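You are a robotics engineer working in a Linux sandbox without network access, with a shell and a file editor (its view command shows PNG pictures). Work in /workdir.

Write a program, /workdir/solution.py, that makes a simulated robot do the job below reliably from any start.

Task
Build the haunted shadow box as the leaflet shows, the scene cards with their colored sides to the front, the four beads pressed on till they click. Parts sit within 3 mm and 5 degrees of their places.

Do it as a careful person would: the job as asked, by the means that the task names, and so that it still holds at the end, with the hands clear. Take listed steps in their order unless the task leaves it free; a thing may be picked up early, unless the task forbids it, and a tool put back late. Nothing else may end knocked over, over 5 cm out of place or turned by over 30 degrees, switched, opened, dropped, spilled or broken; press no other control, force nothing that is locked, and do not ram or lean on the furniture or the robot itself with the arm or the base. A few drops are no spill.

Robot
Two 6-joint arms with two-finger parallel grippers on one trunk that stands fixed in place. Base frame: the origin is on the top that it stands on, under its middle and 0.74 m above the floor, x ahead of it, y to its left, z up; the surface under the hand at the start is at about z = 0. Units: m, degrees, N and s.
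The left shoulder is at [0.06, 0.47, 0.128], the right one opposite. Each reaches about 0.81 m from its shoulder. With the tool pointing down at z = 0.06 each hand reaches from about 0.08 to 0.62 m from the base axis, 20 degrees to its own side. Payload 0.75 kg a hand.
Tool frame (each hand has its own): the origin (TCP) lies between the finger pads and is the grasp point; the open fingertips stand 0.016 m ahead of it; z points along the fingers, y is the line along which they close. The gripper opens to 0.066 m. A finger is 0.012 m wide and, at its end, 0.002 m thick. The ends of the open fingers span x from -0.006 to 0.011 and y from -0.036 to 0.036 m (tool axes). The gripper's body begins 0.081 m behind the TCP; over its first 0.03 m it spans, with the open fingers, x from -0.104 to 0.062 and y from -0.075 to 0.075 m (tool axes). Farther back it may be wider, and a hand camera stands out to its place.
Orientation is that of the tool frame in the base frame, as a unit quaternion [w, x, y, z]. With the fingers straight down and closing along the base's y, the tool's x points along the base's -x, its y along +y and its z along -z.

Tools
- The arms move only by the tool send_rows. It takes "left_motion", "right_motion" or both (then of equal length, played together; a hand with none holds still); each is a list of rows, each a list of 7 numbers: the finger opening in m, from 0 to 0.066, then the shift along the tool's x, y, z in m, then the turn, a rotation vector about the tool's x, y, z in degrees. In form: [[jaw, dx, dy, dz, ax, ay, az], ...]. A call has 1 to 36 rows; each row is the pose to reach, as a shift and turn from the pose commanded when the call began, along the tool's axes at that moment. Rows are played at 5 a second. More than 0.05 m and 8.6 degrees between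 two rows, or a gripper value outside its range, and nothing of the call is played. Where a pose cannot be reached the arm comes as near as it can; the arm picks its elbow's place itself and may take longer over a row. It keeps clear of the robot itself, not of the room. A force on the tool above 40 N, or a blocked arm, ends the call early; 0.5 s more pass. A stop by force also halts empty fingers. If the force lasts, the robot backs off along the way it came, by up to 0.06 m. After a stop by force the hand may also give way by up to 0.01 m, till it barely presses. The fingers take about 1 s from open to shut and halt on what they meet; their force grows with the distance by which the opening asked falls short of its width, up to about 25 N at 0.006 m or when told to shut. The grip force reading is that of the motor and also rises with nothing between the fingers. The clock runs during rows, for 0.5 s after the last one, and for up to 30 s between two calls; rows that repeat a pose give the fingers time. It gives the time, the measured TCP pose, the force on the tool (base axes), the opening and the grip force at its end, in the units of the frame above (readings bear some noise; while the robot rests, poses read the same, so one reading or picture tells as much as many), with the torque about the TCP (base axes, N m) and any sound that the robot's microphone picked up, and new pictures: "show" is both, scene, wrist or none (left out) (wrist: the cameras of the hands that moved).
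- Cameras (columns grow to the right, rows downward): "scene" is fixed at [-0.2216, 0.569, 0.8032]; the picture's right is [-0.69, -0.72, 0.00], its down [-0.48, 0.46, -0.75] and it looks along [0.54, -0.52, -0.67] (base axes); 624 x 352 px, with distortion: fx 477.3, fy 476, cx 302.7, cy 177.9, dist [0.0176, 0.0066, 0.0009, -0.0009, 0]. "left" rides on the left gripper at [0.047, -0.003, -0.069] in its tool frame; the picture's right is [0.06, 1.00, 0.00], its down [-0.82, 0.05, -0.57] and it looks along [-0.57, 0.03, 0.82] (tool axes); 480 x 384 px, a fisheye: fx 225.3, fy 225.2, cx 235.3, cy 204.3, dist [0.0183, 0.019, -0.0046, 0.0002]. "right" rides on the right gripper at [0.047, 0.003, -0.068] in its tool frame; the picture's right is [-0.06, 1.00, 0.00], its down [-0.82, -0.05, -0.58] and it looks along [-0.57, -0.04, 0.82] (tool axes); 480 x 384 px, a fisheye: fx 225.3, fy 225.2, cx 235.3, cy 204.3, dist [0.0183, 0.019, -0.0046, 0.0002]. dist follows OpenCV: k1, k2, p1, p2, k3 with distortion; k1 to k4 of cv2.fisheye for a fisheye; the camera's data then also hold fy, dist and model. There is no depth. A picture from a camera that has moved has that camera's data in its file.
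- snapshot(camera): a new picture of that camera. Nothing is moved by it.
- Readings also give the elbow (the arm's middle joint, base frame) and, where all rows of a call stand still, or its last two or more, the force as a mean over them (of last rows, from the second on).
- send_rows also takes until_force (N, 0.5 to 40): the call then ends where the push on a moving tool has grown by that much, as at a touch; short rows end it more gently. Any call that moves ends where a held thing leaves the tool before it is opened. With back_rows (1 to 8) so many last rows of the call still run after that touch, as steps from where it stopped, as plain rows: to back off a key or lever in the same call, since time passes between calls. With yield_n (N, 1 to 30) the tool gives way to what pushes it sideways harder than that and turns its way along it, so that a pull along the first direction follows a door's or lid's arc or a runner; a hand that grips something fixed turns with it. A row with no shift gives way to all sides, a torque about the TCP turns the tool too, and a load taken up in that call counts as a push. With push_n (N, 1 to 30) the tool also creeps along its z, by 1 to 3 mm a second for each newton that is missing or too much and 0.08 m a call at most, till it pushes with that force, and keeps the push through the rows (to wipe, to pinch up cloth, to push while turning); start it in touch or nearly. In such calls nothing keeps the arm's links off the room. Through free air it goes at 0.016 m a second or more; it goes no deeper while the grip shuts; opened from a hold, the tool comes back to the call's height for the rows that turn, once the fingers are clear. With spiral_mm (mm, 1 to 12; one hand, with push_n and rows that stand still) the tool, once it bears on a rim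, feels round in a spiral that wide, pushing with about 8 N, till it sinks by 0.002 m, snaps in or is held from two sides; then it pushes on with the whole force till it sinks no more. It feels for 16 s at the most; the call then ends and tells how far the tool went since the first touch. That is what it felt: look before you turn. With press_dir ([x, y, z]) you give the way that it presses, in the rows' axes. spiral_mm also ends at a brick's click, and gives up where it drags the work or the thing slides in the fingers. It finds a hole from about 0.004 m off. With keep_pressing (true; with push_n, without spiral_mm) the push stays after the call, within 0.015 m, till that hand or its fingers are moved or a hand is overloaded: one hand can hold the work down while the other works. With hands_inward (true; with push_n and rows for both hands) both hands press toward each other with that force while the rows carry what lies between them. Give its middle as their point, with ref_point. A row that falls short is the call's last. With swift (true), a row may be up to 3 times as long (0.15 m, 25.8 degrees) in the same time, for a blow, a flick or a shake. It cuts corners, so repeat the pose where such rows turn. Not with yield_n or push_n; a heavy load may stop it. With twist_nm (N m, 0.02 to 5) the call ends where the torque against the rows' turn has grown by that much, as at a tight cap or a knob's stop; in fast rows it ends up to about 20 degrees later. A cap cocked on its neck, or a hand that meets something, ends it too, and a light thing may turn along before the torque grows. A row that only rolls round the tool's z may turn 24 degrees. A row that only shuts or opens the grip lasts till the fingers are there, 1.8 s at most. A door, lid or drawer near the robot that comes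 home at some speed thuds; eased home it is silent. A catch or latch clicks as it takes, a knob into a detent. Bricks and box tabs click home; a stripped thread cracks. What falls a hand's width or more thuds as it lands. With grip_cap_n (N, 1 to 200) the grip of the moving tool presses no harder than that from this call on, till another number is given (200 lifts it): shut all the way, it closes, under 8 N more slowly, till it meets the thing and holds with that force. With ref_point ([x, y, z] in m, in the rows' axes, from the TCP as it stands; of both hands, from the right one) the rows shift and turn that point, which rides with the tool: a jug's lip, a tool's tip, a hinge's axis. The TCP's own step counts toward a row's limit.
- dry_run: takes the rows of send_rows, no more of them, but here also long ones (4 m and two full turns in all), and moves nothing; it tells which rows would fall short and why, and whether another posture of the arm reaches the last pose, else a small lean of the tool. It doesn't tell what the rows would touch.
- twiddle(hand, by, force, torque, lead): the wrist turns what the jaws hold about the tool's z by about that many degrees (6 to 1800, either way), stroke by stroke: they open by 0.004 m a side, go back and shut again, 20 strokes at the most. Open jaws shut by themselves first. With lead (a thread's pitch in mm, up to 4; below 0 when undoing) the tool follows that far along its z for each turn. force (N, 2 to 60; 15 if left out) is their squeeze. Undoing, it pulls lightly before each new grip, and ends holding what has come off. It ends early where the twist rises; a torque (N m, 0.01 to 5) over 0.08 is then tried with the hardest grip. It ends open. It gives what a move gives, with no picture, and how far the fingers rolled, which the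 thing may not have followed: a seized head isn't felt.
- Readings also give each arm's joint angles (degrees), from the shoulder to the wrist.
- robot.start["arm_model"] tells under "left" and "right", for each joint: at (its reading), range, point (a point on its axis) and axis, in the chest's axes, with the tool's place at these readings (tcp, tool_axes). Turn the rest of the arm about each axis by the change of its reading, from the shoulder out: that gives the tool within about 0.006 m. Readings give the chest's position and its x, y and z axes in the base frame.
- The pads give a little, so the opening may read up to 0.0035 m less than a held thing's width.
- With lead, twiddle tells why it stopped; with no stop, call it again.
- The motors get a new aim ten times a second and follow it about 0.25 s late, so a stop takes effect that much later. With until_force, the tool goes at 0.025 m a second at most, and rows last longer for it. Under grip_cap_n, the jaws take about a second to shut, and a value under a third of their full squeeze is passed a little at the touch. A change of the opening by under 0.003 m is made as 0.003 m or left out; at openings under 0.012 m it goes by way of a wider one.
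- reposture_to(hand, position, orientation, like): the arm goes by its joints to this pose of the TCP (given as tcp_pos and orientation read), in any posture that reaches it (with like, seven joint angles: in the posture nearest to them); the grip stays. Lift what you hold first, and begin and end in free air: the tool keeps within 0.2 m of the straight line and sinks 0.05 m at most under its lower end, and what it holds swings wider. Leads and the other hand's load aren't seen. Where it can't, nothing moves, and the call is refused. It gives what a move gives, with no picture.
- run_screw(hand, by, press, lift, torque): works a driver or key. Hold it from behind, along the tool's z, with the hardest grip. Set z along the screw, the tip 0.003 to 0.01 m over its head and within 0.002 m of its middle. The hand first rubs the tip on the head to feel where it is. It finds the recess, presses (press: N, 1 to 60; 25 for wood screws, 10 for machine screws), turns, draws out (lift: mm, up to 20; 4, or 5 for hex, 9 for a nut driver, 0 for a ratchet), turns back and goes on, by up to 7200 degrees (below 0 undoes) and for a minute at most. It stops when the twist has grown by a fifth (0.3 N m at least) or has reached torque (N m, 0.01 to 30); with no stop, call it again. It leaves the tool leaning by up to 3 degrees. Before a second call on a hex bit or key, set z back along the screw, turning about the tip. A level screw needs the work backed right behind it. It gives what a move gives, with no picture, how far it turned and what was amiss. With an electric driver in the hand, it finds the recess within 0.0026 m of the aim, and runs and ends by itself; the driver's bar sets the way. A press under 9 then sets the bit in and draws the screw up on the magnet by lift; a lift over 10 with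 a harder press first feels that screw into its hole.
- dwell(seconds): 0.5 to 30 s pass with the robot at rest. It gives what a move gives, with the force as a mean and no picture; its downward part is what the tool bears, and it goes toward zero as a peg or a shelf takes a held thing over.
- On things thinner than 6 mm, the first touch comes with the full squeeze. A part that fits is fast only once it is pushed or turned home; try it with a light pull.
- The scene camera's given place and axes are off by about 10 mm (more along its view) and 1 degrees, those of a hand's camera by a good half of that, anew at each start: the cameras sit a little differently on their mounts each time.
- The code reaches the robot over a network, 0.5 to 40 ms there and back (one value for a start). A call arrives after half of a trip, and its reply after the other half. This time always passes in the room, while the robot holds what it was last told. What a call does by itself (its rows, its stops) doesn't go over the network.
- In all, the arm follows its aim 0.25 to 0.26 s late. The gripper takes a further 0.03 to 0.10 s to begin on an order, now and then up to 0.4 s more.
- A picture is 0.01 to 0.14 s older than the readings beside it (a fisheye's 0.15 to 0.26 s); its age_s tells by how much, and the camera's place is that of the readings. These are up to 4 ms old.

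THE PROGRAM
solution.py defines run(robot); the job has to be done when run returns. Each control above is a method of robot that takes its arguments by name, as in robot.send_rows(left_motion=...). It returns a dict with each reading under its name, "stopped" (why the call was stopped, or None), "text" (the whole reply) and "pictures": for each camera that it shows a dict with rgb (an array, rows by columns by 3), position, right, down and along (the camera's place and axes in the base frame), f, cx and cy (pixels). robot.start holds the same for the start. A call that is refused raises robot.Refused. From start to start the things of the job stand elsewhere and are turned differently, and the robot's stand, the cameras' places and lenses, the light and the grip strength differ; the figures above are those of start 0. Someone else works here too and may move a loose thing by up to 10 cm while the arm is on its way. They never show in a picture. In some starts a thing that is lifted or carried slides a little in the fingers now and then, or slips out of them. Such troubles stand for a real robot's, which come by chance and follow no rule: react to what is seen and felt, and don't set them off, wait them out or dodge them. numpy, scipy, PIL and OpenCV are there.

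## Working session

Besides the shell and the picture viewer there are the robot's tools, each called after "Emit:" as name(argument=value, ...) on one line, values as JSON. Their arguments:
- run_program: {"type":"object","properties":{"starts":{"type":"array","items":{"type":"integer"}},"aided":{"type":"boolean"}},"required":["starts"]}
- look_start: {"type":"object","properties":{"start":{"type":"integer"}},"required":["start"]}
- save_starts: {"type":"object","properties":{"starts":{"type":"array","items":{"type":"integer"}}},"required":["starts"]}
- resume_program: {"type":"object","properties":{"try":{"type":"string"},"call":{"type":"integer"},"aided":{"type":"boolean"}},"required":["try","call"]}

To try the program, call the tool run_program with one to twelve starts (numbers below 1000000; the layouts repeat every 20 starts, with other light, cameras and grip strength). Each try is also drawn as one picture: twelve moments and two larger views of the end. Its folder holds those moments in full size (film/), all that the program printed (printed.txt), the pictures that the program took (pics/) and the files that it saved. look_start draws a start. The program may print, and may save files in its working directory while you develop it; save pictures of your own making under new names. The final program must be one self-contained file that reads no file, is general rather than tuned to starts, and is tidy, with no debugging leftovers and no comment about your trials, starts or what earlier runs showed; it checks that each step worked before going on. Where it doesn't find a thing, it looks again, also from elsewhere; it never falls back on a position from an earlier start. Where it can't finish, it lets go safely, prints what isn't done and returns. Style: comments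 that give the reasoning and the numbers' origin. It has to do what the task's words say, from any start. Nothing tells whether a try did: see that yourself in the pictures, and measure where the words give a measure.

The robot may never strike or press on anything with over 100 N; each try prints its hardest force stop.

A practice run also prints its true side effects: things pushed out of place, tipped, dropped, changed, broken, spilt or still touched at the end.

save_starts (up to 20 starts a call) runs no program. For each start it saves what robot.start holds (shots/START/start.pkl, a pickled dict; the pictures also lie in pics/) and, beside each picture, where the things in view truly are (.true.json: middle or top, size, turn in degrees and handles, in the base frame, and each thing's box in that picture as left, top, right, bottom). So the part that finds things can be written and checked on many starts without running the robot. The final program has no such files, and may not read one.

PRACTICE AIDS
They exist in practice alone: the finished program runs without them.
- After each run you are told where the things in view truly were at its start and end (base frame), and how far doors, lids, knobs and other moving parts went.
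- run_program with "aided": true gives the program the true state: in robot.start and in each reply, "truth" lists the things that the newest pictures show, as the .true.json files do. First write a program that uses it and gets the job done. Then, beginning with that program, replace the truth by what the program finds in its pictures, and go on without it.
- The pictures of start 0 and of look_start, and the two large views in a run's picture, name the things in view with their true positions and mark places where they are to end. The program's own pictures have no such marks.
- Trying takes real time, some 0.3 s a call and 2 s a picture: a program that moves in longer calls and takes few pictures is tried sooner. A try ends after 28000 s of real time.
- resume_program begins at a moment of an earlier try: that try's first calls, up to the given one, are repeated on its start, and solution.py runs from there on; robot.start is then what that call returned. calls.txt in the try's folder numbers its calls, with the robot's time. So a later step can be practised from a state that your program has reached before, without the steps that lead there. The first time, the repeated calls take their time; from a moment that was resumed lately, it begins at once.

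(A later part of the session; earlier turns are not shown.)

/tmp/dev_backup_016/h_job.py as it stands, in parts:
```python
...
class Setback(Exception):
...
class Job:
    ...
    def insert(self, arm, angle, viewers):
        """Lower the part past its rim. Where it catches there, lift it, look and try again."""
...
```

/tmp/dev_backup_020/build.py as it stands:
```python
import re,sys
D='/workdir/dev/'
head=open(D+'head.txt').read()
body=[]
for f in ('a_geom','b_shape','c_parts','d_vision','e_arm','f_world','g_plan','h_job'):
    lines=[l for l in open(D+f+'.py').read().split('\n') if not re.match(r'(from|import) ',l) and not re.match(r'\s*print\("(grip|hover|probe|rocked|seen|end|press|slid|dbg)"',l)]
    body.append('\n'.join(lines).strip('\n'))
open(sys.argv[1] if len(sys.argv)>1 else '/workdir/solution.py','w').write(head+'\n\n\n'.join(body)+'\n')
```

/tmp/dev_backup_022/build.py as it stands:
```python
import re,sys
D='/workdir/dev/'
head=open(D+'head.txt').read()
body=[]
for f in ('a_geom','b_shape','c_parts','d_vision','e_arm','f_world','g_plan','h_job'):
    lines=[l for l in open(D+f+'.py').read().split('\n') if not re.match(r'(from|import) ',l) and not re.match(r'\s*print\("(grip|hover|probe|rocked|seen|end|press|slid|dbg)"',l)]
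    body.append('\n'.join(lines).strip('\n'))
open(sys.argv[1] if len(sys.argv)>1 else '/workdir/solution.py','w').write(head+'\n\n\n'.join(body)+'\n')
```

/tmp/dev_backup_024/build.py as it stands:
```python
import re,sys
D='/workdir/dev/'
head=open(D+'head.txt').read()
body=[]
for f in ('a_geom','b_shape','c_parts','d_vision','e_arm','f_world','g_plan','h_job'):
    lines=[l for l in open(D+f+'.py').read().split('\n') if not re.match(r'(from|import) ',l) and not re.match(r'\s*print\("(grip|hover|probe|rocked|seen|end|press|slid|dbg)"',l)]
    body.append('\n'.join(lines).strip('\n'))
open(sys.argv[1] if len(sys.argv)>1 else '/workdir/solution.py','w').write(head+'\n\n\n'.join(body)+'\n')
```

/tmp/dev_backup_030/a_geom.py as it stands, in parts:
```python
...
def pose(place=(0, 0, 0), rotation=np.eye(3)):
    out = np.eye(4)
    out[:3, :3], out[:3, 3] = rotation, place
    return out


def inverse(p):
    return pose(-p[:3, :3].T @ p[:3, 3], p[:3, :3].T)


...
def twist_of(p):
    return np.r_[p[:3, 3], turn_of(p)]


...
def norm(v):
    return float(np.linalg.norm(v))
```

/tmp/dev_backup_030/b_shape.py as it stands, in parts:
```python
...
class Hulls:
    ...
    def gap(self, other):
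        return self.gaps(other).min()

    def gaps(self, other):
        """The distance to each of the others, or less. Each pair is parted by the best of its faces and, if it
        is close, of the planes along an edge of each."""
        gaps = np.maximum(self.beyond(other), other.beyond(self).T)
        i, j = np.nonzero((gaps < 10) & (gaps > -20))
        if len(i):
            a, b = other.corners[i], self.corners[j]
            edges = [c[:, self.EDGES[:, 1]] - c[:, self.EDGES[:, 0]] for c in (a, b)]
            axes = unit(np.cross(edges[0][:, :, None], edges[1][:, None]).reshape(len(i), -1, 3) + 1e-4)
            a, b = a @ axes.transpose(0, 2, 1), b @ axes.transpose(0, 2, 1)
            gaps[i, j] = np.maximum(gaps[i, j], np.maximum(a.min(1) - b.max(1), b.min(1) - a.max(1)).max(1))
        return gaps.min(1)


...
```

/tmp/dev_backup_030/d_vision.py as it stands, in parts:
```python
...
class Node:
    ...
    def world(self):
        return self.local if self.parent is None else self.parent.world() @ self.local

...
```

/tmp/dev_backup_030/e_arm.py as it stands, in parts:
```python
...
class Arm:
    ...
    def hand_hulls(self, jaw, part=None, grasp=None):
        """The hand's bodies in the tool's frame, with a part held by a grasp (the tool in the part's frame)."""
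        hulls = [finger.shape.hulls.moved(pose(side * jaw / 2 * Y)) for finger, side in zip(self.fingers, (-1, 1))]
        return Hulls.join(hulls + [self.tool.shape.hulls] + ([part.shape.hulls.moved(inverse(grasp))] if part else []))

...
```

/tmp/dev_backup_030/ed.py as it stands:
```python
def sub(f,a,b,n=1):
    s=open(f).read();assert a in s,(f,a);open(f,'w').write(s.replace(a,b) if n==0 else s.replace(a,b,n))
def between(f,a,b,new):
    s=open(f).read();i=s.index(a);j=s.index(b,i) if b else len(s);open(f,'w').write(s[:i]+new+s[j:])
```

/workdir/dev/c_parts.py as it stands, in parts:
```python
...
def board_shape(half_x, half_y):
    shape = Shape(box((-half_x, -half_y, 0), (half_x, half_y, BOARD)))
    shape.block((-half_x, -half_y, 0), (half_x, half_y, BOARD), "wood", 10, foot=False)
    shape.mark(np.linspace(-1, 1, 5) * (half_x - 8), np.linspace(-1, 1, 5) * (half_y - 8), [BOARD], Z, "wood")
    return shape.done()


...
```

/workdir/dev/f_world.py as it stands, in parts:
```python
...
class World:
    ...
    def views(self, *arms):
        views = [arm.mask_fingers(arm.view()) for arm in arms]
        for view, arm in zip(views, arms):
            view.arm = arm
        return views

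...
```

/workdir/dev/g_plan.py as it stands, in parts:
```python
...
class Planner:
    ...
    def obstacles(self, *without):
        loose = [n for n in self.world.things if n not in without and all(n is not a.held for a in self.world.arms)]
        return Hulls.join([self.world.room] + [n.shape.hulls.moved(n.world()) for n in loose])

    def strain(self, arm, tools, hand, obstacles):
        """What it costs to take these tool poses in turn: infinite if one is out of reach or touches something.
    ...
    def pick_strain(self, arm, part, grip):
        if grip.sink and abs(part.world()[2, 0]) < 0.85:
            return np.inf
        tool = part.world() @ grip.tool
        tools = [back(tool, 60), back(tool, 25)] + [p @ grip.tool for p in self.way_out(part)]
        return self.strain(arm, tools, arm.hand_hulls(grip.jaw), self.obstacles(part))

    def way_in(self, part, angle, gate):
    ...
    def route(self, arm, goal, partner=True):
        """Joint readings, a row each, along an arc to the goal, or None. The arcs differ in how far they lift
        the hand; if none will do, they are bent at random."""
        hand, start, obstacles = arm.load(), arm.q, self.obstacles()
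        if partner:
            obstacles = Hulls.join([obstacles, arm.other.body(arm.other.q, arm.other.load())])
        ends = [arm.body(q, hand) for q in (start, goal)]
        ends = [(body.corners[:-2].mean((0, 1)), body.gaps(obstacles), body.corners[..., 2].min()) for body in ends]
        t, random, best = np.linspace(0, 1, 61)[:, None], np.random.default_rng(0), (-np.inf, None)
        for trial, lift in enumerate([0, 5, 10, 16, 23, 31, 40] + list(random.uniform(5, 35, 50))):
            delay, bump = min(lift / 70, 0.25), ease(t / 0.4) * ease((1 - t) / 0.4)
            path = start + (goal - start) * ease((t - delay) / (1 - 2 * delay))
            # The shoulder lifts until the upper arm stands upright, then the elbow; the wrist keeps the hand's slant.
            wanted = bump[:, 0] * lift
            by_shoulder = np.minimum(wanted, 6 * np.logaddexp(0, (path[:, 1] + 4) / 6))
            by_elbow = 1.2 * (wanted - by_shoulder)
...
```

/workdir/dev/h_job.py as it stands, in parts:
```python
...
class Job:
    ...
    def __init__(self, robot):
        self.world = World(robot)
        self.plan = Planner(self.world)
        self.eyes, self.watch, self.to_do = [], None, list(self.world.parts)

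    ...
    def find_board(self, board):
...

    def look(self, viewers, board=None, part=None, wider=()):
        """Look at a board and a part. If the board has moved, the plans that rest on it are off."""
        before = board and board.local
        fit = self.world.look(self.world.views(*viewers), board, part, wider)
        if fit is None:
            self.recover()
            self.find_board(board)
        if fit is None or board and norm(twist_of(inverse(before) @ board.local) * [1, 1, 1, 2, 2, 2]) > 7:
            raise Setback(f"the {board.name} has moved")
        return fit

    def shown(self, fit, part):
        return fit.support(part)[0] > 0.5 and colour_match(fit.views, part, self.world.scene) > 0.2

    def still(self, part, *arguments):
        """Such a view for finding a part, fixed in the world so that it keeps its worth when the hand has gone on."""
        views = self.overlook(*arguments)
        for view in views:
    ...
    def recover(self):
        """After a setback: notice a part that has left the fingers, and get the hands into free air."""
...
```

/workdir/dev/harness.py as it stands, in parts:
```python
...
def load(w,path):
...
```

```bash
cd /workdir/dev; cat e_arm.py; cat t_route2.py; cat harness.py
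```

```text
from c_parts import *
from d_vision import *

# The arm as its motors reckon it (from robot.start["arm_model"]). Joints: waist, shoulder, elbow,
# forearm roll, wrist pitch, tool roll.
UPPER_ARM, FOREARM, HAND = np.array([59.55, 0, 300]), 300, 199.8
# The limits keep off the stops, off a straight wrist, and off an elbow so straight that a millimetre of
# reach takes more than a degree.
JOINT_LOW = np.array([-120, -80, 28, -120, 12, -172])
JOINT_HIGH = np.array([120, 67, 170, 120, 123, 172])
FOREARM_HULL = Hulls(box((-38, -38, -330), (38, 38, 30)))
ELBOW_HULL = Hulls(box((-16, -62, 240), (85, 62, 320)))
OPEN = 66
DOWN = np.diag([-1.0, 1, -1])
PAD = np.array([3.3, 0, 11.5])  # the fingers toe in, so they grip just behind their tips
TOE_IN = 0.1
EMPTY = 0.9  # shut on nothing the opening reads 0, on the thinnest part 1.9

# How the true arm differs from that: mean and spread of six joint offsets, of the shift and tilt of the
# arm's foot, of the shift and turn of the tool, of three joints' give under load, and of two links' lengths.
# The spreads add up to the stated few millimetres and 2 to 6 degrees; the pictures narrow them as the job goes on.
FLAW_MEAN = np.array([0, 0, 0, 0, 0, 0, -3.5, 0, -1.5, 0, 0, 0, 0.2, 0, -0.5, 0, -0.2, 0, 0.1, -0.6, 1, 0, 0])
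FLAW_SPREAD = np.array([1.5, 1, 1, 3, 2.5, 3.5, 2.5, 2.5, 2, 0.3, 0.4, 0.05, 0.4, 0.4, 0.6, 0.2, 0.2, 0.2, 0.6, 1, 3, 1.5, 1.5])

# How far each joint rests from its command: a constant, sag per load, and friction, plain and per load.
# These are first guesses that give the stated centimetre of droop; every free move corrects them.
LAG_MEAN = np.array([(0, 0, -0.2, 0), (0, 1.35, -0.05, -0.87), (0.05, 1.5, -0.18, -0.62),
                     (0, 3, -0.08, 0), (0, 3, -0.12, 0), (0, 0, -0.33, 0)])
LAG_SPREAD = np.array([(0.03, 0, 0.05, 0), (0.2, 0.4, 0.1, 0.2), (0.15, 0.4, 0.08, 0.1),
                       (0.05, 2, 0.05, 0), (0.1, 2, 0.05, 0), (0.08, 0, 0.08, 0)])

# Degrees that each joint gives per N m, measured with the fingers pressing on the table.
GIVE = np.array([0.2, 0.2, 0.2, 1.1, 1.1, 1.1])


class Setback(Exception):
    """A step didn't go as planned. The job takes stock and goes on from how things are."""


def links(shoulder, q, stretch=(0, 0)):
    """The tool's pose, and the load that the arm's weight puts on each joint (in about 10 N m)."""
    r0 = turn(q[0] * Z)
    r1 = r0 @ turn(q[1] * Y)
    r2 = r1 @ turn(q[2] * Y)
    r3 = r2 @ turn(q[3] * Z)
    r5 = r3 @ turn(q[4] * Y) @ turn(q[5] * Z)
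    upper, fore, hand = r1 @ UPPER_ARM * (1 + stretch[0] / 306), r2[:, 2] * (FOREARM + stretch[1]), r5[:, 2] * HAND
    moments = np.array([0 * hand, 2.2 * upper + 1.3 * fore + hand / 2, 1.3 * fore + hand / 2, hand / 2, hand / 2, 0 * hand])
    axes = np.array([Z, r0[:, 1], r0[:, 1], r2[:, 2], r3[:, 1], Z])
    return pose(shoulder + upper + fore + hand, r5), (axes[:, 1] * moments[:, 0] - axes[:, 0] * moments[:, 1]) / 1000


def joints(shoulder, tool):
    """Joint angles for a tool pose, with the elbow up."""
    wrist = tool[:3, 3] - HAND * tool[:3, 2] - shoulder
    upper, bend = norm(UPPER_ARM), np.arctan2(UPPER_ARM[0], UPPER_ARM[2])
    elbow = np.arccos(np.clip((wrist @ wrist - upper ** 2 - FOREARM ** 2) / (2 * upper * FOREARM), -1, 1))
    lean = np.arctan2(norm(wrist[:2]), wrist[2]) - np.arctan2(FOREARM * np.sin(elbow), upper + FOREARM * np.cos(elbow))
    q = np.degrees([np.arctan2(wrist[1], wrist[0]), lean - bend, elbow + bend])
    r = (turn(q[0] * Z) @ turn((q[1] + q[2]) * Y)).T @ tool[:3, :3]
    return np.r_[q, np.degrees([np.arctan2(r[1, 2], r[0, 2]), np.arccos(np.clip(r[2, 2], -1, 1)), np.arctan2(r[2, 1], -r[2, 0])])]


def within_limits(q, margin=0):
    return (q > JOINT_LOW + margin).all() and (q < JOINT_HIGH - margin).all()


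class Arm:
    """An arm with its hand and camera. Poses given to it are true ones: it makes up for the flaws that the
    pictures have shown, and for the joints' sag and friction, which it learns as it moves."""

    def __init__(self, robot, name):
        self.robot, self.name = robot, name
        self.side = 1 if name == "left" else -1
        self.shoulder = np.array([60, 470 * self.side, 128.0])
        self.flaws, self.nudge = FLAW_MEAN.copy(), np.eye(4)
        self.lag, self.lag_doubt = LAG_MEAN.copy(), np.array([np.diag(s ** 2) for s in LAG_SPREAD])
        self.tool = Node("palm", np.eye(4), None, palm_shape())
        self.fingers = [Node("finger", np.eye(4), self.tool, finger_shape(side)) for side in (-1, 1)]
        self.camera = Node("camera", np.eye(4), self.tool)
        self.pinch = Node("pinch", pose(PAD), self.tool)
        self.command, self.adrift, self.jaw, self.held, self.other = None, True, OPEN, None, None
        self.snaps, self.retreat = 0, []
        self.read(robot.start)

    def true_pose(self, q, flaws=None):
        f = self.flaws if flaws is None else flaws
        load = links(self.shoulder, q)[1]
        tool = links(np.zeros(3), q + f[:6] + load * f[[18, 18, 19, 20, 20, 20]], f[21:23])[0]
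        return pose(self.shoulder) @ twist(f[6:12]) @ tool @ twist(f[12:18])

    def flaw_effects(self):
        back = inverse(self.true_pose(self.q))
        return np.array([twist_of(back @ self.true_pose(self.q, self.flaws + step)) / 0.01
                         for step in 0.01 * np.eye(len(self.flaws))]).T

    def solve(self, target, rounds=4):
        """The joint readings at which the tool truly is at the target."""
        target = target @ inverse(self.nudge)
        guess = target
        for _ in range(rounds):
            guess = guess @ inverse(self.true_pose(joints(self.shoulder, guess))) @ target
        return joints(self.shoulder, guess)

    def reaches(self, target, margin=0):
        return within_limits(self.solve(target), margin)

    def leaning(self, target):
        """The target, with the fingers leaning away from the shoulder as far as it takes to reach it."""
        axis = unit(np.cross(target[:3, 3] - self.shoulder, Z))
        for angle in range(0, 70, 3):
            leant = pose(target[:3, 3], turn(axis * angle) @ target[:3, :3])
            if self.reaches(leant, 5):
                return leant
        return target

    def read(self, reply):
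        self.reply = reply
        w, x, y, z = reply[self.name + "_orientation"]
        read = pose(1000 * np.array(reply[self.name + "_tcp_pos"]), Rotation.from_quat([x, y, z, w]).as_matrix())
        # The joint angles are given to 0.1 degrees and pin the tool's turn better than its quaternion does.
        # The third of the seven stands still, and the turning joints count the other way round on the left.
        angles = np.delete(reply[self.name + "_joint angles"], 2) * np.array([-self.side, 1, 1, -self.side, 1, -self.side])
        read = read @ pose(rotation=turn(0.5 * turn_of(inverse(read) @ links(self.shoulder, angles)[0])))
        self.q = joints(self.shoulder, read)
        self.opening = 1000 * reply[self.name + "_opening"]
        self.tool.local = self.true_pose(self.q) @ self.nudge
        for finger, side in zip(self.fingers, (-1, 1)):
            finger.local = pose(side * self.opening / 2 * Y)

    def here(self):
        return self.tool.local.copy()

    def lag_terms(self, q, way):
        load = links(self.shoulder, q)[1]
        return np.array([np.ones(6), load, way, way * np.abs(load)]).T

    def learn_lag(self, terms, lag, noise):
        """A Kalman update for each joint that has moved far enough to show its friction."""
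        for j in np.flatnonzero(np.abs(terms[:, 2]) == 1):
            doubt = self.lag_doubt[j]
            doubt[0, 0] += 0.015 ** 2
            gain = doubt @ terms[j] / (terms[j] @ doubt @ terms[j] + noise ** 2)
            self.lag[j] += gain * np.clip(lag[j] - self.lag[j] @ terms[j], -0.5, 0.5)
            doubt -= np.outer(gain, terms[j] @ doubt)

    def call(self, control, **arguments):
        """A stop makes the pose that each arm has reached its new command. After a row that falls short, the
        command isn't known."""
        try:
            reply = getattr(self.robot, control)(**arguments)
        except self.robot.Refused as refusal:
            self.command, self.adrift = links(self.shoulder, self.q)[0], True
            raise Setback(f"the {self.name} arm refused a move: {refusal}") from refusal
        self.snaps += sum(line.startswith("heard") and "snap" in line for line in reply["text"].splitlines())
        for arm in (self, self.other):
            arm.read(reply)
            if reply["stopped"]:
                arm.command, arm.adrift = links(arm.shoulder, arm.q)[0], True
        if reply["stopped"]:
            raise Setback(f"the {self.name} arm {reply['stopped']}")
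        if control == "send_rows" and "out of reach" in reply["text"]:
            self.anchor_command()
            raise Setback(f"the {self.name} arm fell short of a pose")

    def anchor_command(self):
        """Rows count from the commanded pose, which no reading tells; only reposture_to sets it outright."""
        q = self.q - (self.lag * self.lag_terms(self.q, np.zeros(6))).sum(1)
        self.command, self.adrift = links(self.shoulder, q)[0], False
        self.call("reposture_to", hand=self.name, position=(self.command[:3, 3] / 1000).tolist(),
                  orientation=np.roll(Rotation.from_matrix(self.command[:3, :3]).as_quat(), 1).tolist(),
                  like=list(self.reply[self.name + "_joint angles"]))

    def send(self, commands):
        """Play commanded poses, in as many rows and calls as it takes: a row may go 50 mm and 8.6 degrees,
        and a call has 36 rows at most."""
        poses = [self.command]
        for command in commands:
            step = twist_of(inverse(poses[-1]) @ command)
            parts = int(max(norm(step[:3]) / 48, norm(step[3:]) / 8.3)) + 1
            poses += [poses[-1] @ twist(step * k / parts) for k in range(1, parts + 1)]
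        for first in range(1, len(poses), 36):
            batch = poses[first:first + 36]
            steps = [twist_of(inverse(self.command) @ p) / [1000, 1000, 1000, 1, 1, 1] for p in batch]
            rows = [[self.jaw / 1000, *step.tolist()] for step in steps]
            self.command = batch[-1]
            self.call("send_rows", **{self.name + "_motion": rows})

    def hand_hulls(self, jaw, part=None, grasp=None):
        """The hand's bodies in the tool's frame, with a part held by a grasp (the tool in the part's frame)."""
        hulls = [finger.shape.hulls.moved(pose(side * jaw / 2 * Y)) for finger, side in zip(self.fingers, (-1, 1))]
        return Hulls.join(hulls + [self.tool.shape.hulls] + ([part.shape.hulls.moved(inverse(grasp))] if part else []))

    def grasp(self):
        return inverse(self.pinch.local @ self.held.local)

    def load(self):
        if self.held:
            return self.hand_hulls(self.opening, self.held, self.grasp())
        return self.hand_hulls(max(self.opening, self.jaw))

    def body(self, q, hand):
        """The bodies of the hand with what it carries and, last, of the forearm and the elbow, at these joint readings."""
        tool = self.true_pose(q)
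        forearm = pose(tool[:3, 3] - HAND * tool[:3, 2], turn(q[0] * Z) @ turn((q[1] + q[2]) * Y))
        upper_arm = pose(self.shoulder, turn(q[0] * Z) @ turn(q[1] * Y))
        return Hulls.join([hand.moved(tool), FOREARM_HULL.moved(forearm), ELBOW_HULL.moved(upper_arm)])

    def levers(self, q, point):
        """How a point that rides with the tool shifts, and how the tool turns, per degree of each joint."""
        poses = [self.true_pose(q + step) @ pose(point) for step in np.vstack([np.zeros(6), 0.01 * np.eye(6)])]
        return np.array([np.r_[p[:3, 3] - poses[0][:3, 3], turn_of(p @ inverse(poses[0]))] for p in poses[1:]]).T / 0.01

    def follow(self, path, rest=1, free=True):
        """Go along joint readings, a row each. Each joint's command leads it by the joint's friction."""
        commands, start, last = [self.command], self.q, self.q
        for q in path:
            terms = self.lag_terms(q, np.clip((q - last) / 0.02, -1, 1))
            aim, last = q - (self.lag * terms).sum(1), q
            commands.append(links(self.shoulder, aim)[0])
        self.send(commands[1:] + commands[-1:] * rest)
        if free and not self.adrift:
            self.learn_lag(terms * (np.abs(last - start) > 0.15)[:, None], self.q - aim, 0.25)

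    def line(self, target, step, start=None):
        """Joint readings along a straight line, eased at both ends. The tool rolls whichever way round
        keeps its joint off the stop."""
        start = self.here() if start is None else start
        change = inverse(start) @ target
        axis = np.cross(Z, change[:3, 2])
        swing = unit(axis) * np.degrees(np.arctan2(norm(axis), change[2, 2]))
        roll = turn_of(turn(-swing) @ change[:3, :3])[2]
        for roll in (roll, roll - np.sign(roll) * 360):
            length = max(norm(change[:3, 3]) / step, np.hypot(norm(swing), roll) / min(6.5, step / 3))
            if length > 2.5:
                speed = np.r_[0.4, np.ones(int(np.ceil(length - 0.8))), 0.4]
            else:
                speed = np.ones(max(1, int(np.ceil(length))))
            path = np.array([self.solve(start @ pose(t * change[:3, 3], turn(t * swing) @ turn(t * roll * Z)))
                             for t in np.cumsum(speed) / speed.sum()])
            if np.abs(np.diff(np.r_[self.solve(start)[5], path[:, 5]])).max() < 90 and within_limits(path[-1], -1.5):
                return list(path)
        raise Setback(f"the {self.name} arm cannot reach {np.round(target[:3, 3])}")

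    def move(self, *targets, step=32, jaw=None, rest=1, free=True):
        """Straight lines through the targets, at step mm a row."""
        if jaw is not None:
            self.jaw = jaw
        if norm((targets[-1] - self.here())[:3, 3]) > 100:
            self.nudge = np.eye(4)
        path, start = [], self.true_pose(self.q) @ self.nudge
        for target in targets:
            path, start = path + self.line(target, step, start), target
        self.follow(path, rest, free)

    def settle(self, target, point, within=0.5, tries=5):
        """Correct the pose until a point that rides with the tool is that near, seen from above, to where the
        target puts it. The big joints stick and jump, so the wrist makes up the last 2.5 mm."""
        for _ in range(tries):
            miss = np.r_[apply(target, point) - apply(self.here(), point), turn_of(target @ inverse(self.here()))]
            if norm(miss[:3]) > 25:
                raise Setback(f"the {self.name} arm is held up")
            if norm(miss[:2]) > 2.5 or abs(miss[2]) > 2.5 or norm(miss[3:]) > 1.5:
                self.move(target, step=8)
            elif norm(miss[:2]) > within or abs(miss[5]) > 0.8 * within + 0.1:
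                levers = self.levers(self.q, point)[[0, 1, 5], 3:]
                wrist = np.linalg.solve(levers.T @ levers + 0.02 * np.eye(3), levers.T @ miss[[0, 1, 5]])
                self.follow([self.q + np.r_[0, 0, 0, wrist]])
            else:
                break

    def press(self, target, point, force):
        """Go to the target and lean on it with a force at a point that rides with the tool. The joints are
        springs: each is told to go past by what it gives under its share of the force."""
        q = self.solve(target)
        torque = force @ np.degrees(self.levers(q, point)[:3]) / 1000
        self.follow(np.linspace(self.q, q + GIVE * torque, 5)[1:], rest=2, free=False)

    def relax(self):
        """Stay here and take the strain off the joints."""
        self.follow([self.q], free=False)

    def set_jaw(self, jaw):
        self.jaw = jaw
        self.send([self.command] * 2)

    def view(self, picture=None):
        picture = picture or self.robot.snapshot(camera=self.name)["pictures"][self.name]
        view = View(picture, self.camera)
        view.own = {self.tool, *self.fingers}
        return view

    def mask_fingers(self, view):
        for finger, side in zip(self.fingers, (-1, 1)):
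            view.cover(apply(finger.world(), FINGER * [1, side, 1]), 2)
        return view

    def find_camera(self):
        """The camera sits some millimetres off its stated place; the fingers in its picture tell where."""
        picture = self.robot.start["pictures"][self.name]
        axes = np.array([picture["right"], picture["down"], picture["along"]], float).T
        stated = pose(1000 * np.array(picture["position"]), Rotation.from_matrix(axes).as_matrix())
        self.camera.local = inverse(links(self.shoulder, self.q)[0]) @ stated
        covariance, view = variances([6, 6, 6, 0.5, 0.5, 0.5]), self.view(picture)
        fit = Fit([view], self.fingers, [self.camera], covariance, [])
        self.camera.local = candidates([view], self.fingers, self.camera, covariance, [])[0]
        fit.run()
        for jaw in (36, 16):
            self.set_jaw(jaw)
            fit = Fit([self.view()], self.fingers, [self.camera], fit.covariance, []).run((3, 2, 1.5))
        self.jaw = OPEN
"""replay logged travels with route variants"""
import sys,pickle,re,time,importlib.util,multiprocessing as mp
A=sys.argv[:];del sys.argv[1:]
from t_hold import *
import harness,g_plan
def variant(path):
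    s=importlib.util.spec_from_file_location('v',path);m=importlib.util.module_from_spec(s);s.loader.exec_module(m);return m.Planner(w)
V={k:variant(p) for k,p in eval(A[2]).items()}
def cases(run):
    d=f'../runs/{run}/';L=[p for p in pickle.load(open(d+'log.pkl','rb')) if 'poses' in p];M=pickle.load(open(d+'moves.pkl','rb'));T=open(d+'dbg.txt').read()
    cps=[(int(k),int(n)) for k,n in re.findall(r'checkpoint (\d+) call (\d+)',T)];last={}
    for m in M:
        if m['free'] and m['rows']>=7 and m['n']>cps[0][1] and len(last)==2:
            k=[k for k,n in cps if n<m['n']][-1];harness.load(w,d+f'cp_{k}.pkl')
            before=[p for p in L if p['call']<m['n']][-1];after=([p for p in L if p['call']>m['n']] or [before])[0]
            a=w.arms[m['hand']=='right'];part=w.parts[k];holder=next((x for x,mm in ((a,m),(a.other,last[a.other.name])) if mm['held']),None)
            load([after if holder else before])
            if holder: holder.pinch.local=pose(PAD);part.hang(holder.pinch);holder.held=part
            for x,q in ((a,m['q0']),(a.other,last[a.other.name]['q'])):
                x.q=q;x.nudge=np.eye(4);x.tool.local=x.true_pose(q);x.opening=x.jaw=max(2,2*x.fingers[1].local[1,3]) if x.held else 66
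            if holder and norm(apply(part.local,part.middle))>90: last[m['hand']]=m;continue
            yield m,a,part
        last[m['hand']]=m
def job(run):
    out=[]
    for m,a,part in cases(run):
        r={}
        for k,P in V.items():
            t=time.process_time();p=P.route(a,m['goal']);t=time.process_time()-t
            if p is None: r[k]=(np.nan,0,t,'');continue
            p=np.vstack([a.q,p]);fine=np.array([np.interp(np.arange(0,len(p)-.9,.25),np.arange(len(p)),x) for x in p.T]).T
            nodes=[n for n in w.things if all(n is not x.held for x in w.arms)];O=[n.shape.hulls.moved(n.world()) for n in nodes];names=[n.name for n,o in zip(nodes,O) for _ in o.corners];O=Hulls.join(O);h=a.load()
            G=np.array([a.body(q,h).gaps(O) for q in fine]);e=np.minimum(G[0],G[-1]);g=np.where(G.min(0)<e-1.5,G.min(0),99)
            r[k]=(g.min(),len(p),t,names[g.argmin()])
        out.append((run,m['n'],a.name,part.name,bool(a.held),r))
    return out
if __name__=='__main__':
    with mp.Pool(2) as p: R=sum(p.map(job,eval(A[1])),[])
    pickle.dump(R,open('/tmp/routes.pkl','wb'))
    for k in V:
        g=np.array([r[5][k][:3] for r in R]);print(k,len(g),'none',np.isnan(g[:,0]).sum(),'approach under 2,4,6,8,10,12:',[int((g[:,0]<x).sum()) for x in (2,4,6,8,10,12)],'rows',g[:,1].mean().round(1),'cpu',g[:,2].mean().round(2))
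    for r in R:
        if any(not v[0]>6 for v in r[5].values()): print(*r[:5],{k:(round(float(v[0]),1),v[3]) for k,v in r[5].items()})
"""practice only: logs calls, pictures and fits"""
import sys,pickle,time,os,copy
import numpy as np,cv2
import d_vision,e_arm,f_world,devv
from a_geom import *
np.set_printoptions(precision=2,suppress=True,linewidth=220)
class H: pass
h=H();h.n=0;h.pic=0;h.log=[];h.moves=[];h.truth=None;h.time=0;h.draw=True;h.world=None;h.drops={};h.travelling=False;h.early=True;h.cap=1e9;h.t0=time.time()
class Robot:
    def __init__(s,r): s._r=r;s.start=r.start;s.Refused=r.Refused
    def __getattr__(s,k):
        f=getattr(s._r,k)
        def g(**kw):
            fake=False
            if time.time()-h.t0>h.cap: raise RuntimeError('dev time cap')
            for a in (h.world.arms if h.world and k=='send_rows' else ()):
                rows=kw.get(a.name+'_motion')
                if rows and a.held and len(rows)>8 and h.travelling and h.drops.get(a.held,0)>0 and (h.early or h.rng.random()<.7):
                    h.drops[a.held]-=1;j=int(h.rng.integers(4,8) if h.early else h.rng.integers(2,len(rows)-1));fake=True
                    kw[a.name+'_motion']=rows[:j]+[[min(.066,a.opening/1000+.02)]+r[1:] for r in rows[j:j+2]]
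                    print('DROP',a.held.name,'row',j,'of',len(rows))
            o=f(**kw)
            if fake: o=dict(o);o['stopped']='dropped it (practice)'
            h.n+=1;h.time=o.get('time',h.time)
            if o.get('truth'): h.truth=o['truth']
            if o.get('stopped') or 'short' in o['text'] or 'heard' in o['text'] or o.get('sound'): print(f'[{h.n}] {k}:',o.get('stopped'),'|',' '.join(l for l in o['text'].split('\n') if not l.startswith(('left_','right_','chest','time')))[:500],o.get('sound',''))
            if k=='snapshot':
                p=dict(o['pictures'][kw['camera']]);p['hand']=kw['camera'];p['truth']=o.get('truth');p['call']=h.n;o['pictures'][kw['camera']]=p;h.log.append(p);p['i']=len(h.log)-1
            return o
        return g
def start(robot,n0=0):
    h.t0=time.time()
    sys.stdout=open('dbg.txt','w',buffering=1);os.makedirs('fit',exist_ok=True);h.n=n0
    return Robot(robot)
_view=e_arm.Arm.view
def view(s,picture=None):
    v=_view(s,picture)
    if picture is None:
        p=h.log[-1];p['q']=s.q.copy();p['opening']=s.opening;v.p=p
    return v
e_arm.Arm.view=view
_follow=e_arm.Arm.follow
def follow(s,path,rest=1,free=True):
    q0=s.q.copy();c0=s.command.copy();r=_follow(s,path,rest,free)
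    prev=path[-2] if len(path)>1 else q0
    h.moves.append(dict(n=h.n,hand=s.name,q0=q0,goal=path[-1],way=np.clip((path[-1]-prev)/.02,-1,1),cmd=e_arm.joints(s.shoulder,s.command),c0=c0,c1=s.command.copy(),q=s.q.copy(),free=free,rows=len(path),force=s.reply[s.name+'_ft_force'],held=s.held.name if s.held else None))
    e=s.true_pose(s.q)[:3,3]-s.true_pose(path[-1])[:3,3]
    print(f'  [{h.n}] t={h.time} {s.name} rows {len(path)} at',s.here()[:3,3].round(1),'err',e,'rot',round(norm(turn_of(inverse(s.true_pose(s.q))@s.true_pose(path[-1]))),2),'F',np.array(s.reply[s.name+'_ft_force']),'jaw',round(s.opening,1),'' if free else 'contact')
    return r
e_arm.Arm.follow=follow
_commit=f_world.World.commit
def commit(w,fit):
    d=fit.drift().reshape(-1,6);_commit(w,fit)
    print(f'  [{h.n}] fit pics',[v.p['i'] for v in fit.views],' '.join(f'{n.name}:{fit.support(n)[0]:.2f}/{fit.support(n)[1]}' for n in fit.targets if fit.support(n)[1]))
    for n,x in zip(fit.free,d):
        if np.abs(x).max()>.25: print('      ',n.name,x,'+-',np.sqrt(np.diag(fit.covariance))[6*fit.free.index(n):][:6])
    for v in fit.views: note(w,v,fit)
f_world.World.commit=commit
def note(w,v,fit=None):
    v.p['cam']=v.camera.world();v.p['poses']=[(n.name,n.world()) for n in w.boards+w.parts+[n for a in w.arms for n in (a.tool,*a.fingers)]];v.p['mount']=v.camera.local.copy()
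    if fit is not None and h.draw: cv2.imwrite(f'fit/{v.p["i"]:03d}_{v.p["hand"]}.jpg',devv.draw(fit,v)[::-1,::-1,::-1],[1,88])
def finish():
    pickle.dump(h.log,open('log.pkl','wb'));pickle.dump(h.moves,open('moves.pkl','wb'));print('calls',h.n,'pics',len(h.log),'time',h.time,'cpu',time.process_time())
def save(w,name):
    S=dict(n=h.n,doubt=w.doubt,room=w.room.corners,boards=[b.local for b in w.boards],
      parts=[(w.boards.index(p.parent) if p.parent in w.boards else None,p.local) for p in w.parts],
      arms=[{**{k:getattr(a,k) for k in ('flaws','nudge','lag','lag_doubt','command','adrift','jaw')},'cam':a.camera.local} for a in w.arms])
    pickle.dump(S,open(f'cp_{name}.pkl','wb'));print('checkpoint',name,'call',h.n)
def load(w,path):
    S=pickle.load(open(path,'rb'));h.n=S['n'];w.doubt=S['doubt'];w.room=f_world.Hulls(S['room'])
    for b,l in zip(w.boards,S['boards']): b.local=l
    for p,(k,l) in zip(w.parts,S['parts']): p.parent=None if k is None else w.boards[k];p.local=l
    for a,d in zip(w.arms,S['arms']):
        a.camera.local=d.pop('cam')
        for k,v in d.items(): setattr(a,k,v)
        a.read(a.reply)
```

```bash
cd /workdir; python3 - <<'E'
import json,glob
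for f in sorted(glob.glob('shots/*/pics/*scene*.true.json'))[:3] or sorted(glob.glob('shots/*/*/*.true.json'))[:3]:
    d=json.load(open(f))
    L=d if isinstance(d,list) else d.get('things',d)
    for t in L:
        if any(k in t['name'] for k in ('rack','tray','wall','card')): print(t['name'],t.get('centre',t.get('middle')),t['size'],t.get('yaw'))
    print()
E
cat dev/t_edge.py; grep -n "rack" dev/[a-h]_*.py | cut -c1-170
```

```text
grooved wall [0.261, 0.33, 0.067] [0.014, 0.1, 0.124] -90.0
grooved wall [0.385, 0.33, 0.067] [0.014, 0.1, 0.124] -90.0
white scene card [0.371, 0.195, 0.059] [0.156, 0.003, 0.108] -90.0
green scene card [0.231, 0.195, 0.059] [0.156, 0.003, 0.108] -90.0
black scene card [0.415, 0.195, 0.059] [0.156, 0.003, 0.108] -90.0
purple scene card [0.323, 0.195, 0.059] [0.156, 0.003, 0.108] -90.0
blue scene card [0.277, 0.195, 0.059] [0.156, 0.003, 0.108] -90.0

grooved wall [0.24, 0.332, 0.067] [0.014, 0.1, 0.124] -82.0
grooved wall [0.363, 0.349, 0.067] [0.014, 0.1, 0.124] -82.0
white scene card [0.368, 0.213, 0.059] [0.156, 0.003, 0.108] -82.0
green scene card [0.23, 0.194, 0.059] [0.156, 0.003, 0.108] -82.0
black scene card [0.412, 0.22, 0.059] [0.156, 0.003, 0.108] -82.0
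purple scene card [0.321, 0.207, 0.059] [0.156, 0.003, 0.108] -82.0
blue scene card [0.275, 0.2, 0.059] [0.156, 0.003, 0.108] -82.0

grooved wall [0.262, 0.343, 0.067] [0.014, 0.1, 0.124] -92.0
grooved wall [0.386, 0.339, 0.067] [0.014, 0.1, 0.124] -92.0
white scene card [0.368, 0.204, 0.059] [0.156, 0.003, 0.108] -92.0
green scene card [0.228, 0.209, 0.059] [0.156, 0.003, 0.108] -92.0
black scene card [0.412, 0.203, 0.059] [0.156, 0.003, 0.108] -92.0
purple scene card [0.32, 0.206, 0.059] [0.156, 0.003, 0.108] -92.0
blue scene card [0.274, 0.207, 0.059] [0.156, 0.003, 0.108] -92.0

import sys,pickle
del sys.argv[1:]
from t_hold import *
np.set_printoptions(precision=1)
R={}
for run in ('026_start59','026_start65','026_start62','026_start64'):
    L=pickle.load(open(f'../runs/{run}/log.pkl','rb'))
    for p in L[2::2]:
        if 'poses' not in p: continue
        v=load([p])[0];eye=v.camera.world()[:3,3]
        for b in (w.rack,w.tray):
            half=b.shape.hulls.corners[0].max(0)
            for ax in (0,1):
                for s in (-1,1):
                    u=np.arange(-14,14.1,.5);t=np.linspace(-90,90,19);P=np.zeros((len(t),len(u),3));P[...,ax]=s*(half[ax]+u);P[...,1-ax]=t[:,None];P[...,2]=19
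                    e=apply(inverse(b.world()),eye)
                    if s*e[ax]>half[ax]-20 or norm(e-P.mean((0,1)))>380: continue
                    W=apply(b.world(),P);ok=~hidden(W.reshape(-1,3)+.5*Z,eye,[n for n in w.scene if n is not b and n not in v.own]).reshape(P.shape[:2]).any(1)
                    px=v.pixels(W);ok&=(lookup(v.open,px)>.99).all(1)
                    if ok.sum()<6: continue
                    c=lookup(v.rgb,px)[ok];l=np.log(c+.05);f=np.median(l[...,0]-l[...,2],0);d=-np.gradient(f)
                    if d.max()>.02: R.setdefault((b.name,'xy'[ax],s),[]).append(u[d.argmax()])
for k,x in sorted(R.items()): print(k,len(x),np.percentile(x,[10,25,50,75,90]))
dev/c_parts.py:5:BOARD, DECK = 19, 22  # heights of the rack and the tray, and of the base's top
dev/c_parts.py:186:    """The rail of the fingers, the camera on +x, the bracket on -x and the wrist."""
dev/f_world.py:164:        self.rack = Node("rack", pose((350, 230, 0)), None, board_shape(125, 125))
dev/f_world.py:166:        self.boards = [self.base, self.rack, self.tray]
dev/f_world.py:168:        # Each part's pocket in the rack or the tray, and its seat in the base as the leaflet shows it.
dev/f_world.py:169:        rack, tray, top = self.rack, self.tray, BOARD
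dev/f_world.py:172:        self.walls = [Wall("wall", wall_shape(), rack, (x, 100, top), (0, y, DECK), angle)
dev/f_world.py:174:        self.cards = [Card(colour, rack, (x, -35, 5), (40 - 20 * k, 0, DECK))
dev/h_job.py:103:                (w.left, (340, 230, 270), 0, 10, [w.rack]), (w.right, (330, -300, 260), 0, 5, [w.tray]),
dev/h_job.py:105:                (w.left, (320, 200, 220), -80, 0, [w.rack]), (w.left, (320, 30, 240), -40, 25, [w.base]),
dev/h_job.py:106:                (w.left, (250, 130, 210), -120, 0, [w.base, w.rack]), (w.right, (250, -200, 200), -40, 0, [w.base, w.tray])):
dev/h_job.py:116:        w.room = Hulls.join([room_hulls(), leaflet_hulls(min(w.rack.local[0, 3] + 155, w.tray.local[0, 3] + 170))])
```

```bash
cd /workdir/dev; cp -r /workdir/dev /tmp/dev_backup_031; cat > /tmp/e1.py <<'E'
import sys; sys.path.insert(0,'/workdir/dev')
from ed import *
sub('b_shape.py','''"""The distance to each of the others, or less. Each pair is parted by the best of its faces and, if it
        is close, of the planes along an edge of each."""''','''"""The distance between each of the others and each of these, or less. A pair is parted by the best of
        its faces and, if it is close, of the planes along an edge of each."""''')
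sub('b_shape.py','        return gaps.min(1)\n','        return gaps\n')
sub('g_plan.py','''        return self.strain(arm, tools, arm.hand_hulls(grip.jaw), self.obstacles(part))
''','''        obstacles = self.obstacles(part)
        cost = self.strain(arm, tools, arm.hand_hulls(grip.jaw), obstacles)
        # Shutting, the fingers must not catch a neighbour along with the part.
        return cost if cost < np.inf and arm.hand_hulls(grip.width).moved(tool).gap(obstacles) > 0 else np.inf
''')
sub('f_world.py','pose((350, 230, 0)), None, board_shape(125, 125))','pose((350, 235, 0)), None, board_shape(125, 129.5))')
sub('f_world.py','rack, (x, 100, top)','rack, (x, 95.5, top)')
sub('f_world.py','rack, (x, -35, 5)','rack, (x, -39.5, 5)')
between('h_job.py','    def look(self, viewers','    def shown(','''    def look(self, viewers, board=None, part=None, wider=()):
        """Look at a board and a part. If the board has moved, the plans that rest on it are off. If it only seemed
        to have, the things on it are in disorder, and at the next look it is taken to be where it was."""
        before, trusted = board and board.local, board is self.disordered
        moved = lambda: norm(twist_of(inverse(before) @ board.local) * [1, 1, 1, 2, 2, 2]) > 7
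        fit = self.world.look(self.world.views(*viewers), None if trusted else board, part, wider)
        if trusted:
            self.disordered = None
        if fit is None:
            self.recover()
            self.find_board(board)
            self.disordered = None if moved() else board
        if fit is None or board and moved():
            raise Setback(f"the {board.name} {'looks different' if board is self.disordered else 'has moved'}")
        return fit

''')
sub('h_job.py','self.eyes, self.watch, self.to_do = [], None, list(self.world.parts)','self.eyes, self.watch, self.disordered, self.to_do = [], None, None, list(self.world.parts)')
E
python3 /tmp/e1.py; cat ed.py; sed -n 125,150p h_job.py; grep -n "gaps(" *.py | cut -c1-150
sed 's/body.gaps(obstacles)/body.gaps(obstacles).min(1)/g' /tmp/dev_backup_031/g_plan.py > /tmp/g_plan_031.py; sed -i 's/a.body(q,h).gaps(O) for/a.body(q,h).gaps(O).min(1) for/' t_route2.py
```

```text
def sub(f,a,b,n=1):
    s=open(f).read();assert a in s,(f,a);open(f,'w').write(s.replace(a,b) if n==0 else s.replace(a,b,n))
def between(f,a,b,new):
    s=open(f).read();i=s.index(a);j=s.index(b,i) if b else len(s);open(f,'w').write(s[:i]+new+s[j:])
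                self.travel(arm, goal, OPEN)
                eyes.append(arm.camera.world()[:3, 3])
                return self.world.views(arm)
        return []

    def find_board(self, board):
        eyes, middle = [], board.local[:3, 3] + DECK * Z
        for aside in (0 * X, 0 * X, 70 * Y, -70 * Y, -70 * X):
            views = self.overlook(middle + aside, eyes)
            fit = views and self.world.look(views, board)
            if fit and fit.support()[1] > 100:
                return
        raise Setback(f"the {board.name} cannot be found")

    def look(self, viewers, board=None, part=None, wider=()):
        """Look at a board and a part. If the board has moved, the plans that rest on it are off. If it only seemed
        to have, the things on it are in disorder, and at the next look it is taken to be where it was."""
        before, trusted = board and board.local, board is self.disordered
        moved = lambda: norm(twist_of(inverse(before) @ board.local) * [1, 1, 1, 2, 2, 2]) > 7
        fit = self.world.look(self.world.views(*viewers), None if trusted else board, part, wider)
        if trusted:
            self.disordered = None
        if fit is None:
            self.recover()
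            self.find_board(board)
            self.disordered = None if moved() else board
b_shape.py:36:        return self.gaps(other).min()
b_shape.py:38:    def gaps(self, other):
g_plan.py:230:        ends = [(body.corners[:-2].mean((0, 1)), body.gaps(obstacles), body.corners[..., 2].min()) for body in ends]
g_plan.py:252:                spare = min(spare, (body.gaps(obstacles) - gaps).min(), max(lowest - height, -2))
t_route2.py:33:            G=np.array([a.body(q,h).gaps(O) for q in fine]);e=np.minimum(G[0],G[-1]);g=np.where(G.min(0)<e-1.5,G.min(0),99)
```

```bash
cd /workdir/dev; time OMP_NUM_THREADS=1 python3 t_route2.py "['026_start57','026_start59','026_start62','026_start64']" "{'old':'/tmp/g_plan_031.py','new':'g_plan.py'}" 2>&1 | tail -40
```

```text
old 381 none 1 approach under 2,4,6,8,10,12: [3, 4, 4, 4, 4, 12] rows 20.2 cpu 0.06
new 381 none 1 approach under 2,4,6,8,10,12: [3, 3, 4, 4, 4, 12] rows 20.3 cpu 0.06
026_start57 371 right roof False {'old': (-41.1, 'roof'), 'new': (-41.1, 'roof')}
026_start57 373 right roof False {'old': (-41.1, 'roof'), 'new': (-41.1, 'roof')}
026_start57 377 right roof False {'old': (nan, ''), 'new': (nan, '')}
026_start62 122 right wall True {'old': (1.5, 'base'), 'new': (1.5, 'base')}
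026_start64 86 right candle True {'old': (2.8, 'base'), 'new': (4.9, 'base')}
real	0m38.680s
user	1m10.260s
sys	0m1.395s
```

```bash
cd /workdir/dev; cat t_lean.py; time OMP_NUM_THREADS=1 python3 t_lean.py "['026_start59']" "[4,5,6,7,8]" 2>&1 | tail -40
```

```text
"""offline: grips for a card leaning in the rack. t_lean.py run"""
import sys,time,pickle
A=sys.argv[:];del sys.argv[1:]
from t_hold import *
import harness,multiprocessing as mp
np.set_printoptions(precision=2)
XS=dict(zip(range(4,9),(-46,0,92,-92,46)))
def poses(k):
    """resting poses in the rack's frame"""
    others=[XS[j] for j in range(k+1,9)];x0=XS[k]
    for side in (-1,1):
        near=[x for x in others if (x-x0)*side>0];wall=min(near,key=lambda x:abs(x-x0)) if near else None
        for foot in (x0-side*25,x0+side*5,x0+side*20):
            d=None if wall is None else abs(wall-foot)-3
            if d is None or d>107: tilt=90
            else: tilt=np.degrees(max(np.arctan2(d,94),0) if np.hypot(d,94)<108 else np.arcsin(d/108))
            for dy in (-25,10): yield pose((foot,-35+dy,19+1.5*np.sin(np.radians(tilt))),turn(side*tilt*Y)),(side,foot,round(tilt),dy)
def job(a):
    run,k=a;out=[];P=Planner(w)
    for rel,tag in poses(k):
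        harness.load(w,f'../runs/{run}/cp_{k}.pkl');part=w.parts[k]
        for p in w.parts: p.lost=False
        part.parent,part.local=w.rack,rel;t=time.process_time()
        cost,arm,grip,count=P.first_grip(part)
        note=''
        if grip:
            tool=P.way_out(part)[1]@grip.tool;arm.q=arm.solve(tool);arm.tool.local=arm.true_pose(arm.q);arm.pinch.local=pose(PAD);arm.opening=arm.jaw=grip.width
            o=arm.other;o.q=np.array([-20*o.side,-14,95,0,90,0.]);o.tool.local=o.true_pose(o.q)
            part.parent,part.local=arm.pinch,inverse(grip.tool@pose(PAD));arm.held,arm.grip=part,grip
            c,change=P.next_hand(arm)
            if change:
                path=P.route(arm,arm.solve(change[0]@arm.grasp()));note=' NOROUTE' if path is None else f' rows {len(path)}'
                if path is not None:
                    p=np.vstack([arm.q,path]);fine=np.array([np.interp(np.arange(0,len(p)-.9,.25),np.arange(len(p)),x) for x in p.T]).T
                    O=Hulls.join([n.shape.hulls.moved(n.world()) for n in w.cards if n is not part]);h=arm.load();G=np.array([arm.body(q,h).gap(O) for q in fine]);note+=f' gap start {G[0]:.1f} min {G.min():.1f}'
            arm.held=None;arm.opening=arm.jaw=66
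        tag=(*tag,note)
        out.append(f"{run[-2:]} {part.name} {tag} cost {cost:.1f} "+(f"{arm.name} n={count} {'sink' if grip.sink else 'thru' if grip.swivel.any() else 'face'}" if grip else 'NONE')+f' t={time.process_time()-t:.0f}')
    return out
if __name__=='__main__':
    with mp.Pool(2) as p:
        for r in p.imap(job,[(r,k) for r in eval(A[1]) for k in eval(A[2])]): print('\n'.join(r),flush=True)
59 purple card (1, 5, 22, -25, ' rows 47 gap start 8.5 min 8.5') cost 12.6 left n=1 thru t=3
59 purple card (1, 5, 22, 10, ' rows 18 gap start 8.6 min 8.6') cost 11.9 left n=1 face t=2
59 purple card (1, 20, 14, -25, ' rows 19 gap start 5.2 min 5.2') cost 13.6 right n=1 face t=2
59 purple card (1, 20, 14, 10, ' rows 33 gap start 4.9 min 4.9') cost 14.5 left n=1 face t=3
59 black card (-1, 117, 39, -25, ' rows 31 gap start 7.8 min 7.8') cost 11.8 left n=1 thru t=3
59 black card (-1, 117, 39, 10, ' rows 36 gap start 7.8 min 7.8') cost 11.8 left n=1 thru t=3
59 black card (-1, 87, 22, -25, ' rows 20 gap start 5.6 min 3.1') cost 12.7 left n=1 thru t=3
59 black card (-1, 87, 22, 10, ' rows 20 gap start 8.2 min 5.1') cost 11.9 left n=1 face t=3
59 black card (-1, 72, 14, -25, '') cost inf NONE t=1
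59 black card (-1, 72, 14, 10, ' rows 36 gap start 5.4 min 5.4') cost 14.6 left n=1 face t=3
59 black card (1, 67, 90, -25, ' rows 39 gap start 8.9 min 7.3') cost 12.7 left n=1 sink t=3
59 black card (1, 67, 90, 10, '') cost inf NONE t=1
59 black card (1, 97, 90, -25, ' rows 20 gap start 16.6 min 14.8') cost 10.8 left n=1 sink t=3
59 black card (1, 97, 90, 10, ' rows 20 gap start 16.6 min 14.6') cost 10.8 left n=1 sink t=3
59 black card (1, 112, 90, -25, ' rows 17 gap start 13.0 min 13.0') cost 22.2 left n=1 sink t=3
59 black card (1, 112, 90, 10, ' rows 20 gap start 28.9 min 18.5') cost 14.9 left n=1 sink t=3
59 green card (-1, -67, 90, -25, ' rows 19 gap start 75.7 min 46.5') cost 8.4 left n=1 sink t=3
59 green card (-1, -67, 90, 10, ' rows 19 gap start 106.2 min 54.1') cost 8.4 left n=1 sink t=3
59 green card (-1, -97, 90, -25, ' rows 15 gap start 57.6 min 48.3') cost 8.3 left n=1 sink t=3
59 green card (-1, -97, 90, 10, ' rows 15 gap start 89.9 min 54.5') cost 8.3 left n=1 sink t=3
59 green card (-1, -112, 90, -25, ' rows 15 gap start 58.1 min 51.0') cost 8.3 left n=1 sink t=3
59 green card (-1, -112, 90, 10, ' rows 15 gap start 90.3 min 56.8') cost 8.3 left n=1 sink t=3
59 green card (1, -117, 90, -25, ' rows 18 gap start 20.1 min 20.1') cost 11.1 left n=1 sink t=3
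59 green card (1, -117, 90, 10, ' rows 30 gap start 28.9 min 28.9') cost 10.6 left n=1 sink t=3
59 green card (1, -87, 90, -25, ' rows 17 gap start 23.2 min 23.2') cost 10.5 left n=1 sink t=3
59 green card (1, -87, 90, 10, ' rows 30 gap start 23.2 min 23.2') cost 10.6 left n=1 sink t=3
59 green card (1, -72, 90, -25, ' rows 17 gap start 8.2 min 8.2') cost 10.5 left n=1 sink t=3
59 green card (1, -72, 90, 10, ' rows 30 gap start 8.2 min 8.2') cost 10.6 left n=1 sink t=3
59 white card (-1, 71, 90, -25, ' rows 19 gap start 44.4 min 25.4') cost 11.6 left n=1 sink t=3
59 white card (-1, 71, 90, 10, ' rows 20 gap start 38.4 min 38.2') cost 11.0 left n=1 sink t=3
59 white card (-1, 41, 90, -25, ' rows 18 gap start 45.3 min 25.0') cost 11.6 left n=1 sink t=4
59 white card (-1, 41, 90, 10, ' rows 42 gap start 38.6 min 38.6') cost 11.0 left n=1 sink t=3
59 white card (-1, 26, 90, -25, ' rows 18 gap start 45.8 min 25.7') cost 11.6 left n=1 sink t=4
59 white card (-1, 26, 90, 10, ' rows 42 gap start 39.0 min 39.0') cost 11.0 left n=1 sink t=3
59 white card (1, 21, 90, -25, ' rows 20 gap start 73.2 min 39.2') cost 11.1 left n=1 sink t=3
59 white card (1, 21, 90, 10, ' rows 17 gap start 108.4 min 31.7') cost 10.9 left n=1 sink t=3
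59 white card (1, 51, 90, -25, ' rows 47 gap start 73.4 min 64.3') cost 11.0 left n=1 sink t=2
59 white card (1, 51, 90, 10, ' rows 40 gap start 75.9 min 49.9') cost 11.0 left n=1 sink t=3
59 white card (1, 66, 90, -25, ' rows 44 gap start 73.4 min 68.5') cost 9.7 left n=1 sink t=2
59 white card (1, 66, 90, 10, ' rows 39 gap start 66.3 min 48.1') cost 9.6 left n=1 sink t=3
real	1m37.581s
user	2m39.705s
sys	0m0.141s
```

```bash
cd /workdir; python3 dev/build.py; wc solution.py; cp solution.py /tmp/solution_032.py; rm -rf /tmp/dev_backup_032; cp -r dev /tmp/dev_backup_032; head -30 solution.py; df -h /workdir | tail -1
```

```text
built 2418 lines; over 130: []
  2417  17193 130286 solution.py
"""Builds the haunted shadow box in the leaflet's order: candles, walls, cards, roof, beads, figures.

The arms' readings are off by more than the parts have play, so the hands' cameras steer every step. Edge
models of the kit are fitted to their pictures, and one filter learns from these fits where the three boards
stand and how each arm truly moves. A part is looked at before it is taken, changes hands if the hand that
reaches it cannot seat it, goes into its seat while the other hand's camera watches, and is looked at again.
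Whatever goes wrong is a Setback: the job gets its hands clear, seeks what has moved or fallen, and goes on.

Lengths are in mm and angles in degrees; poses are 4x4 matrices.
"""

from contextlib import suppress

import cv2
import numpy as np
from scipy.linalg import block_diag, eigh
from scipy.spatial.transform import Rotation


# ======== Geometry ========

X, Y, Z = np.eye(3)


def turn(vector):
    """Rotation matrix of a rotation vector in degrees."""
    return cv2.Rodrigues(np.radians(np.asarray(vector, float)))[0]


def turn_of(matrix):
/dev/vda        252G   17G   66G  20% /
```

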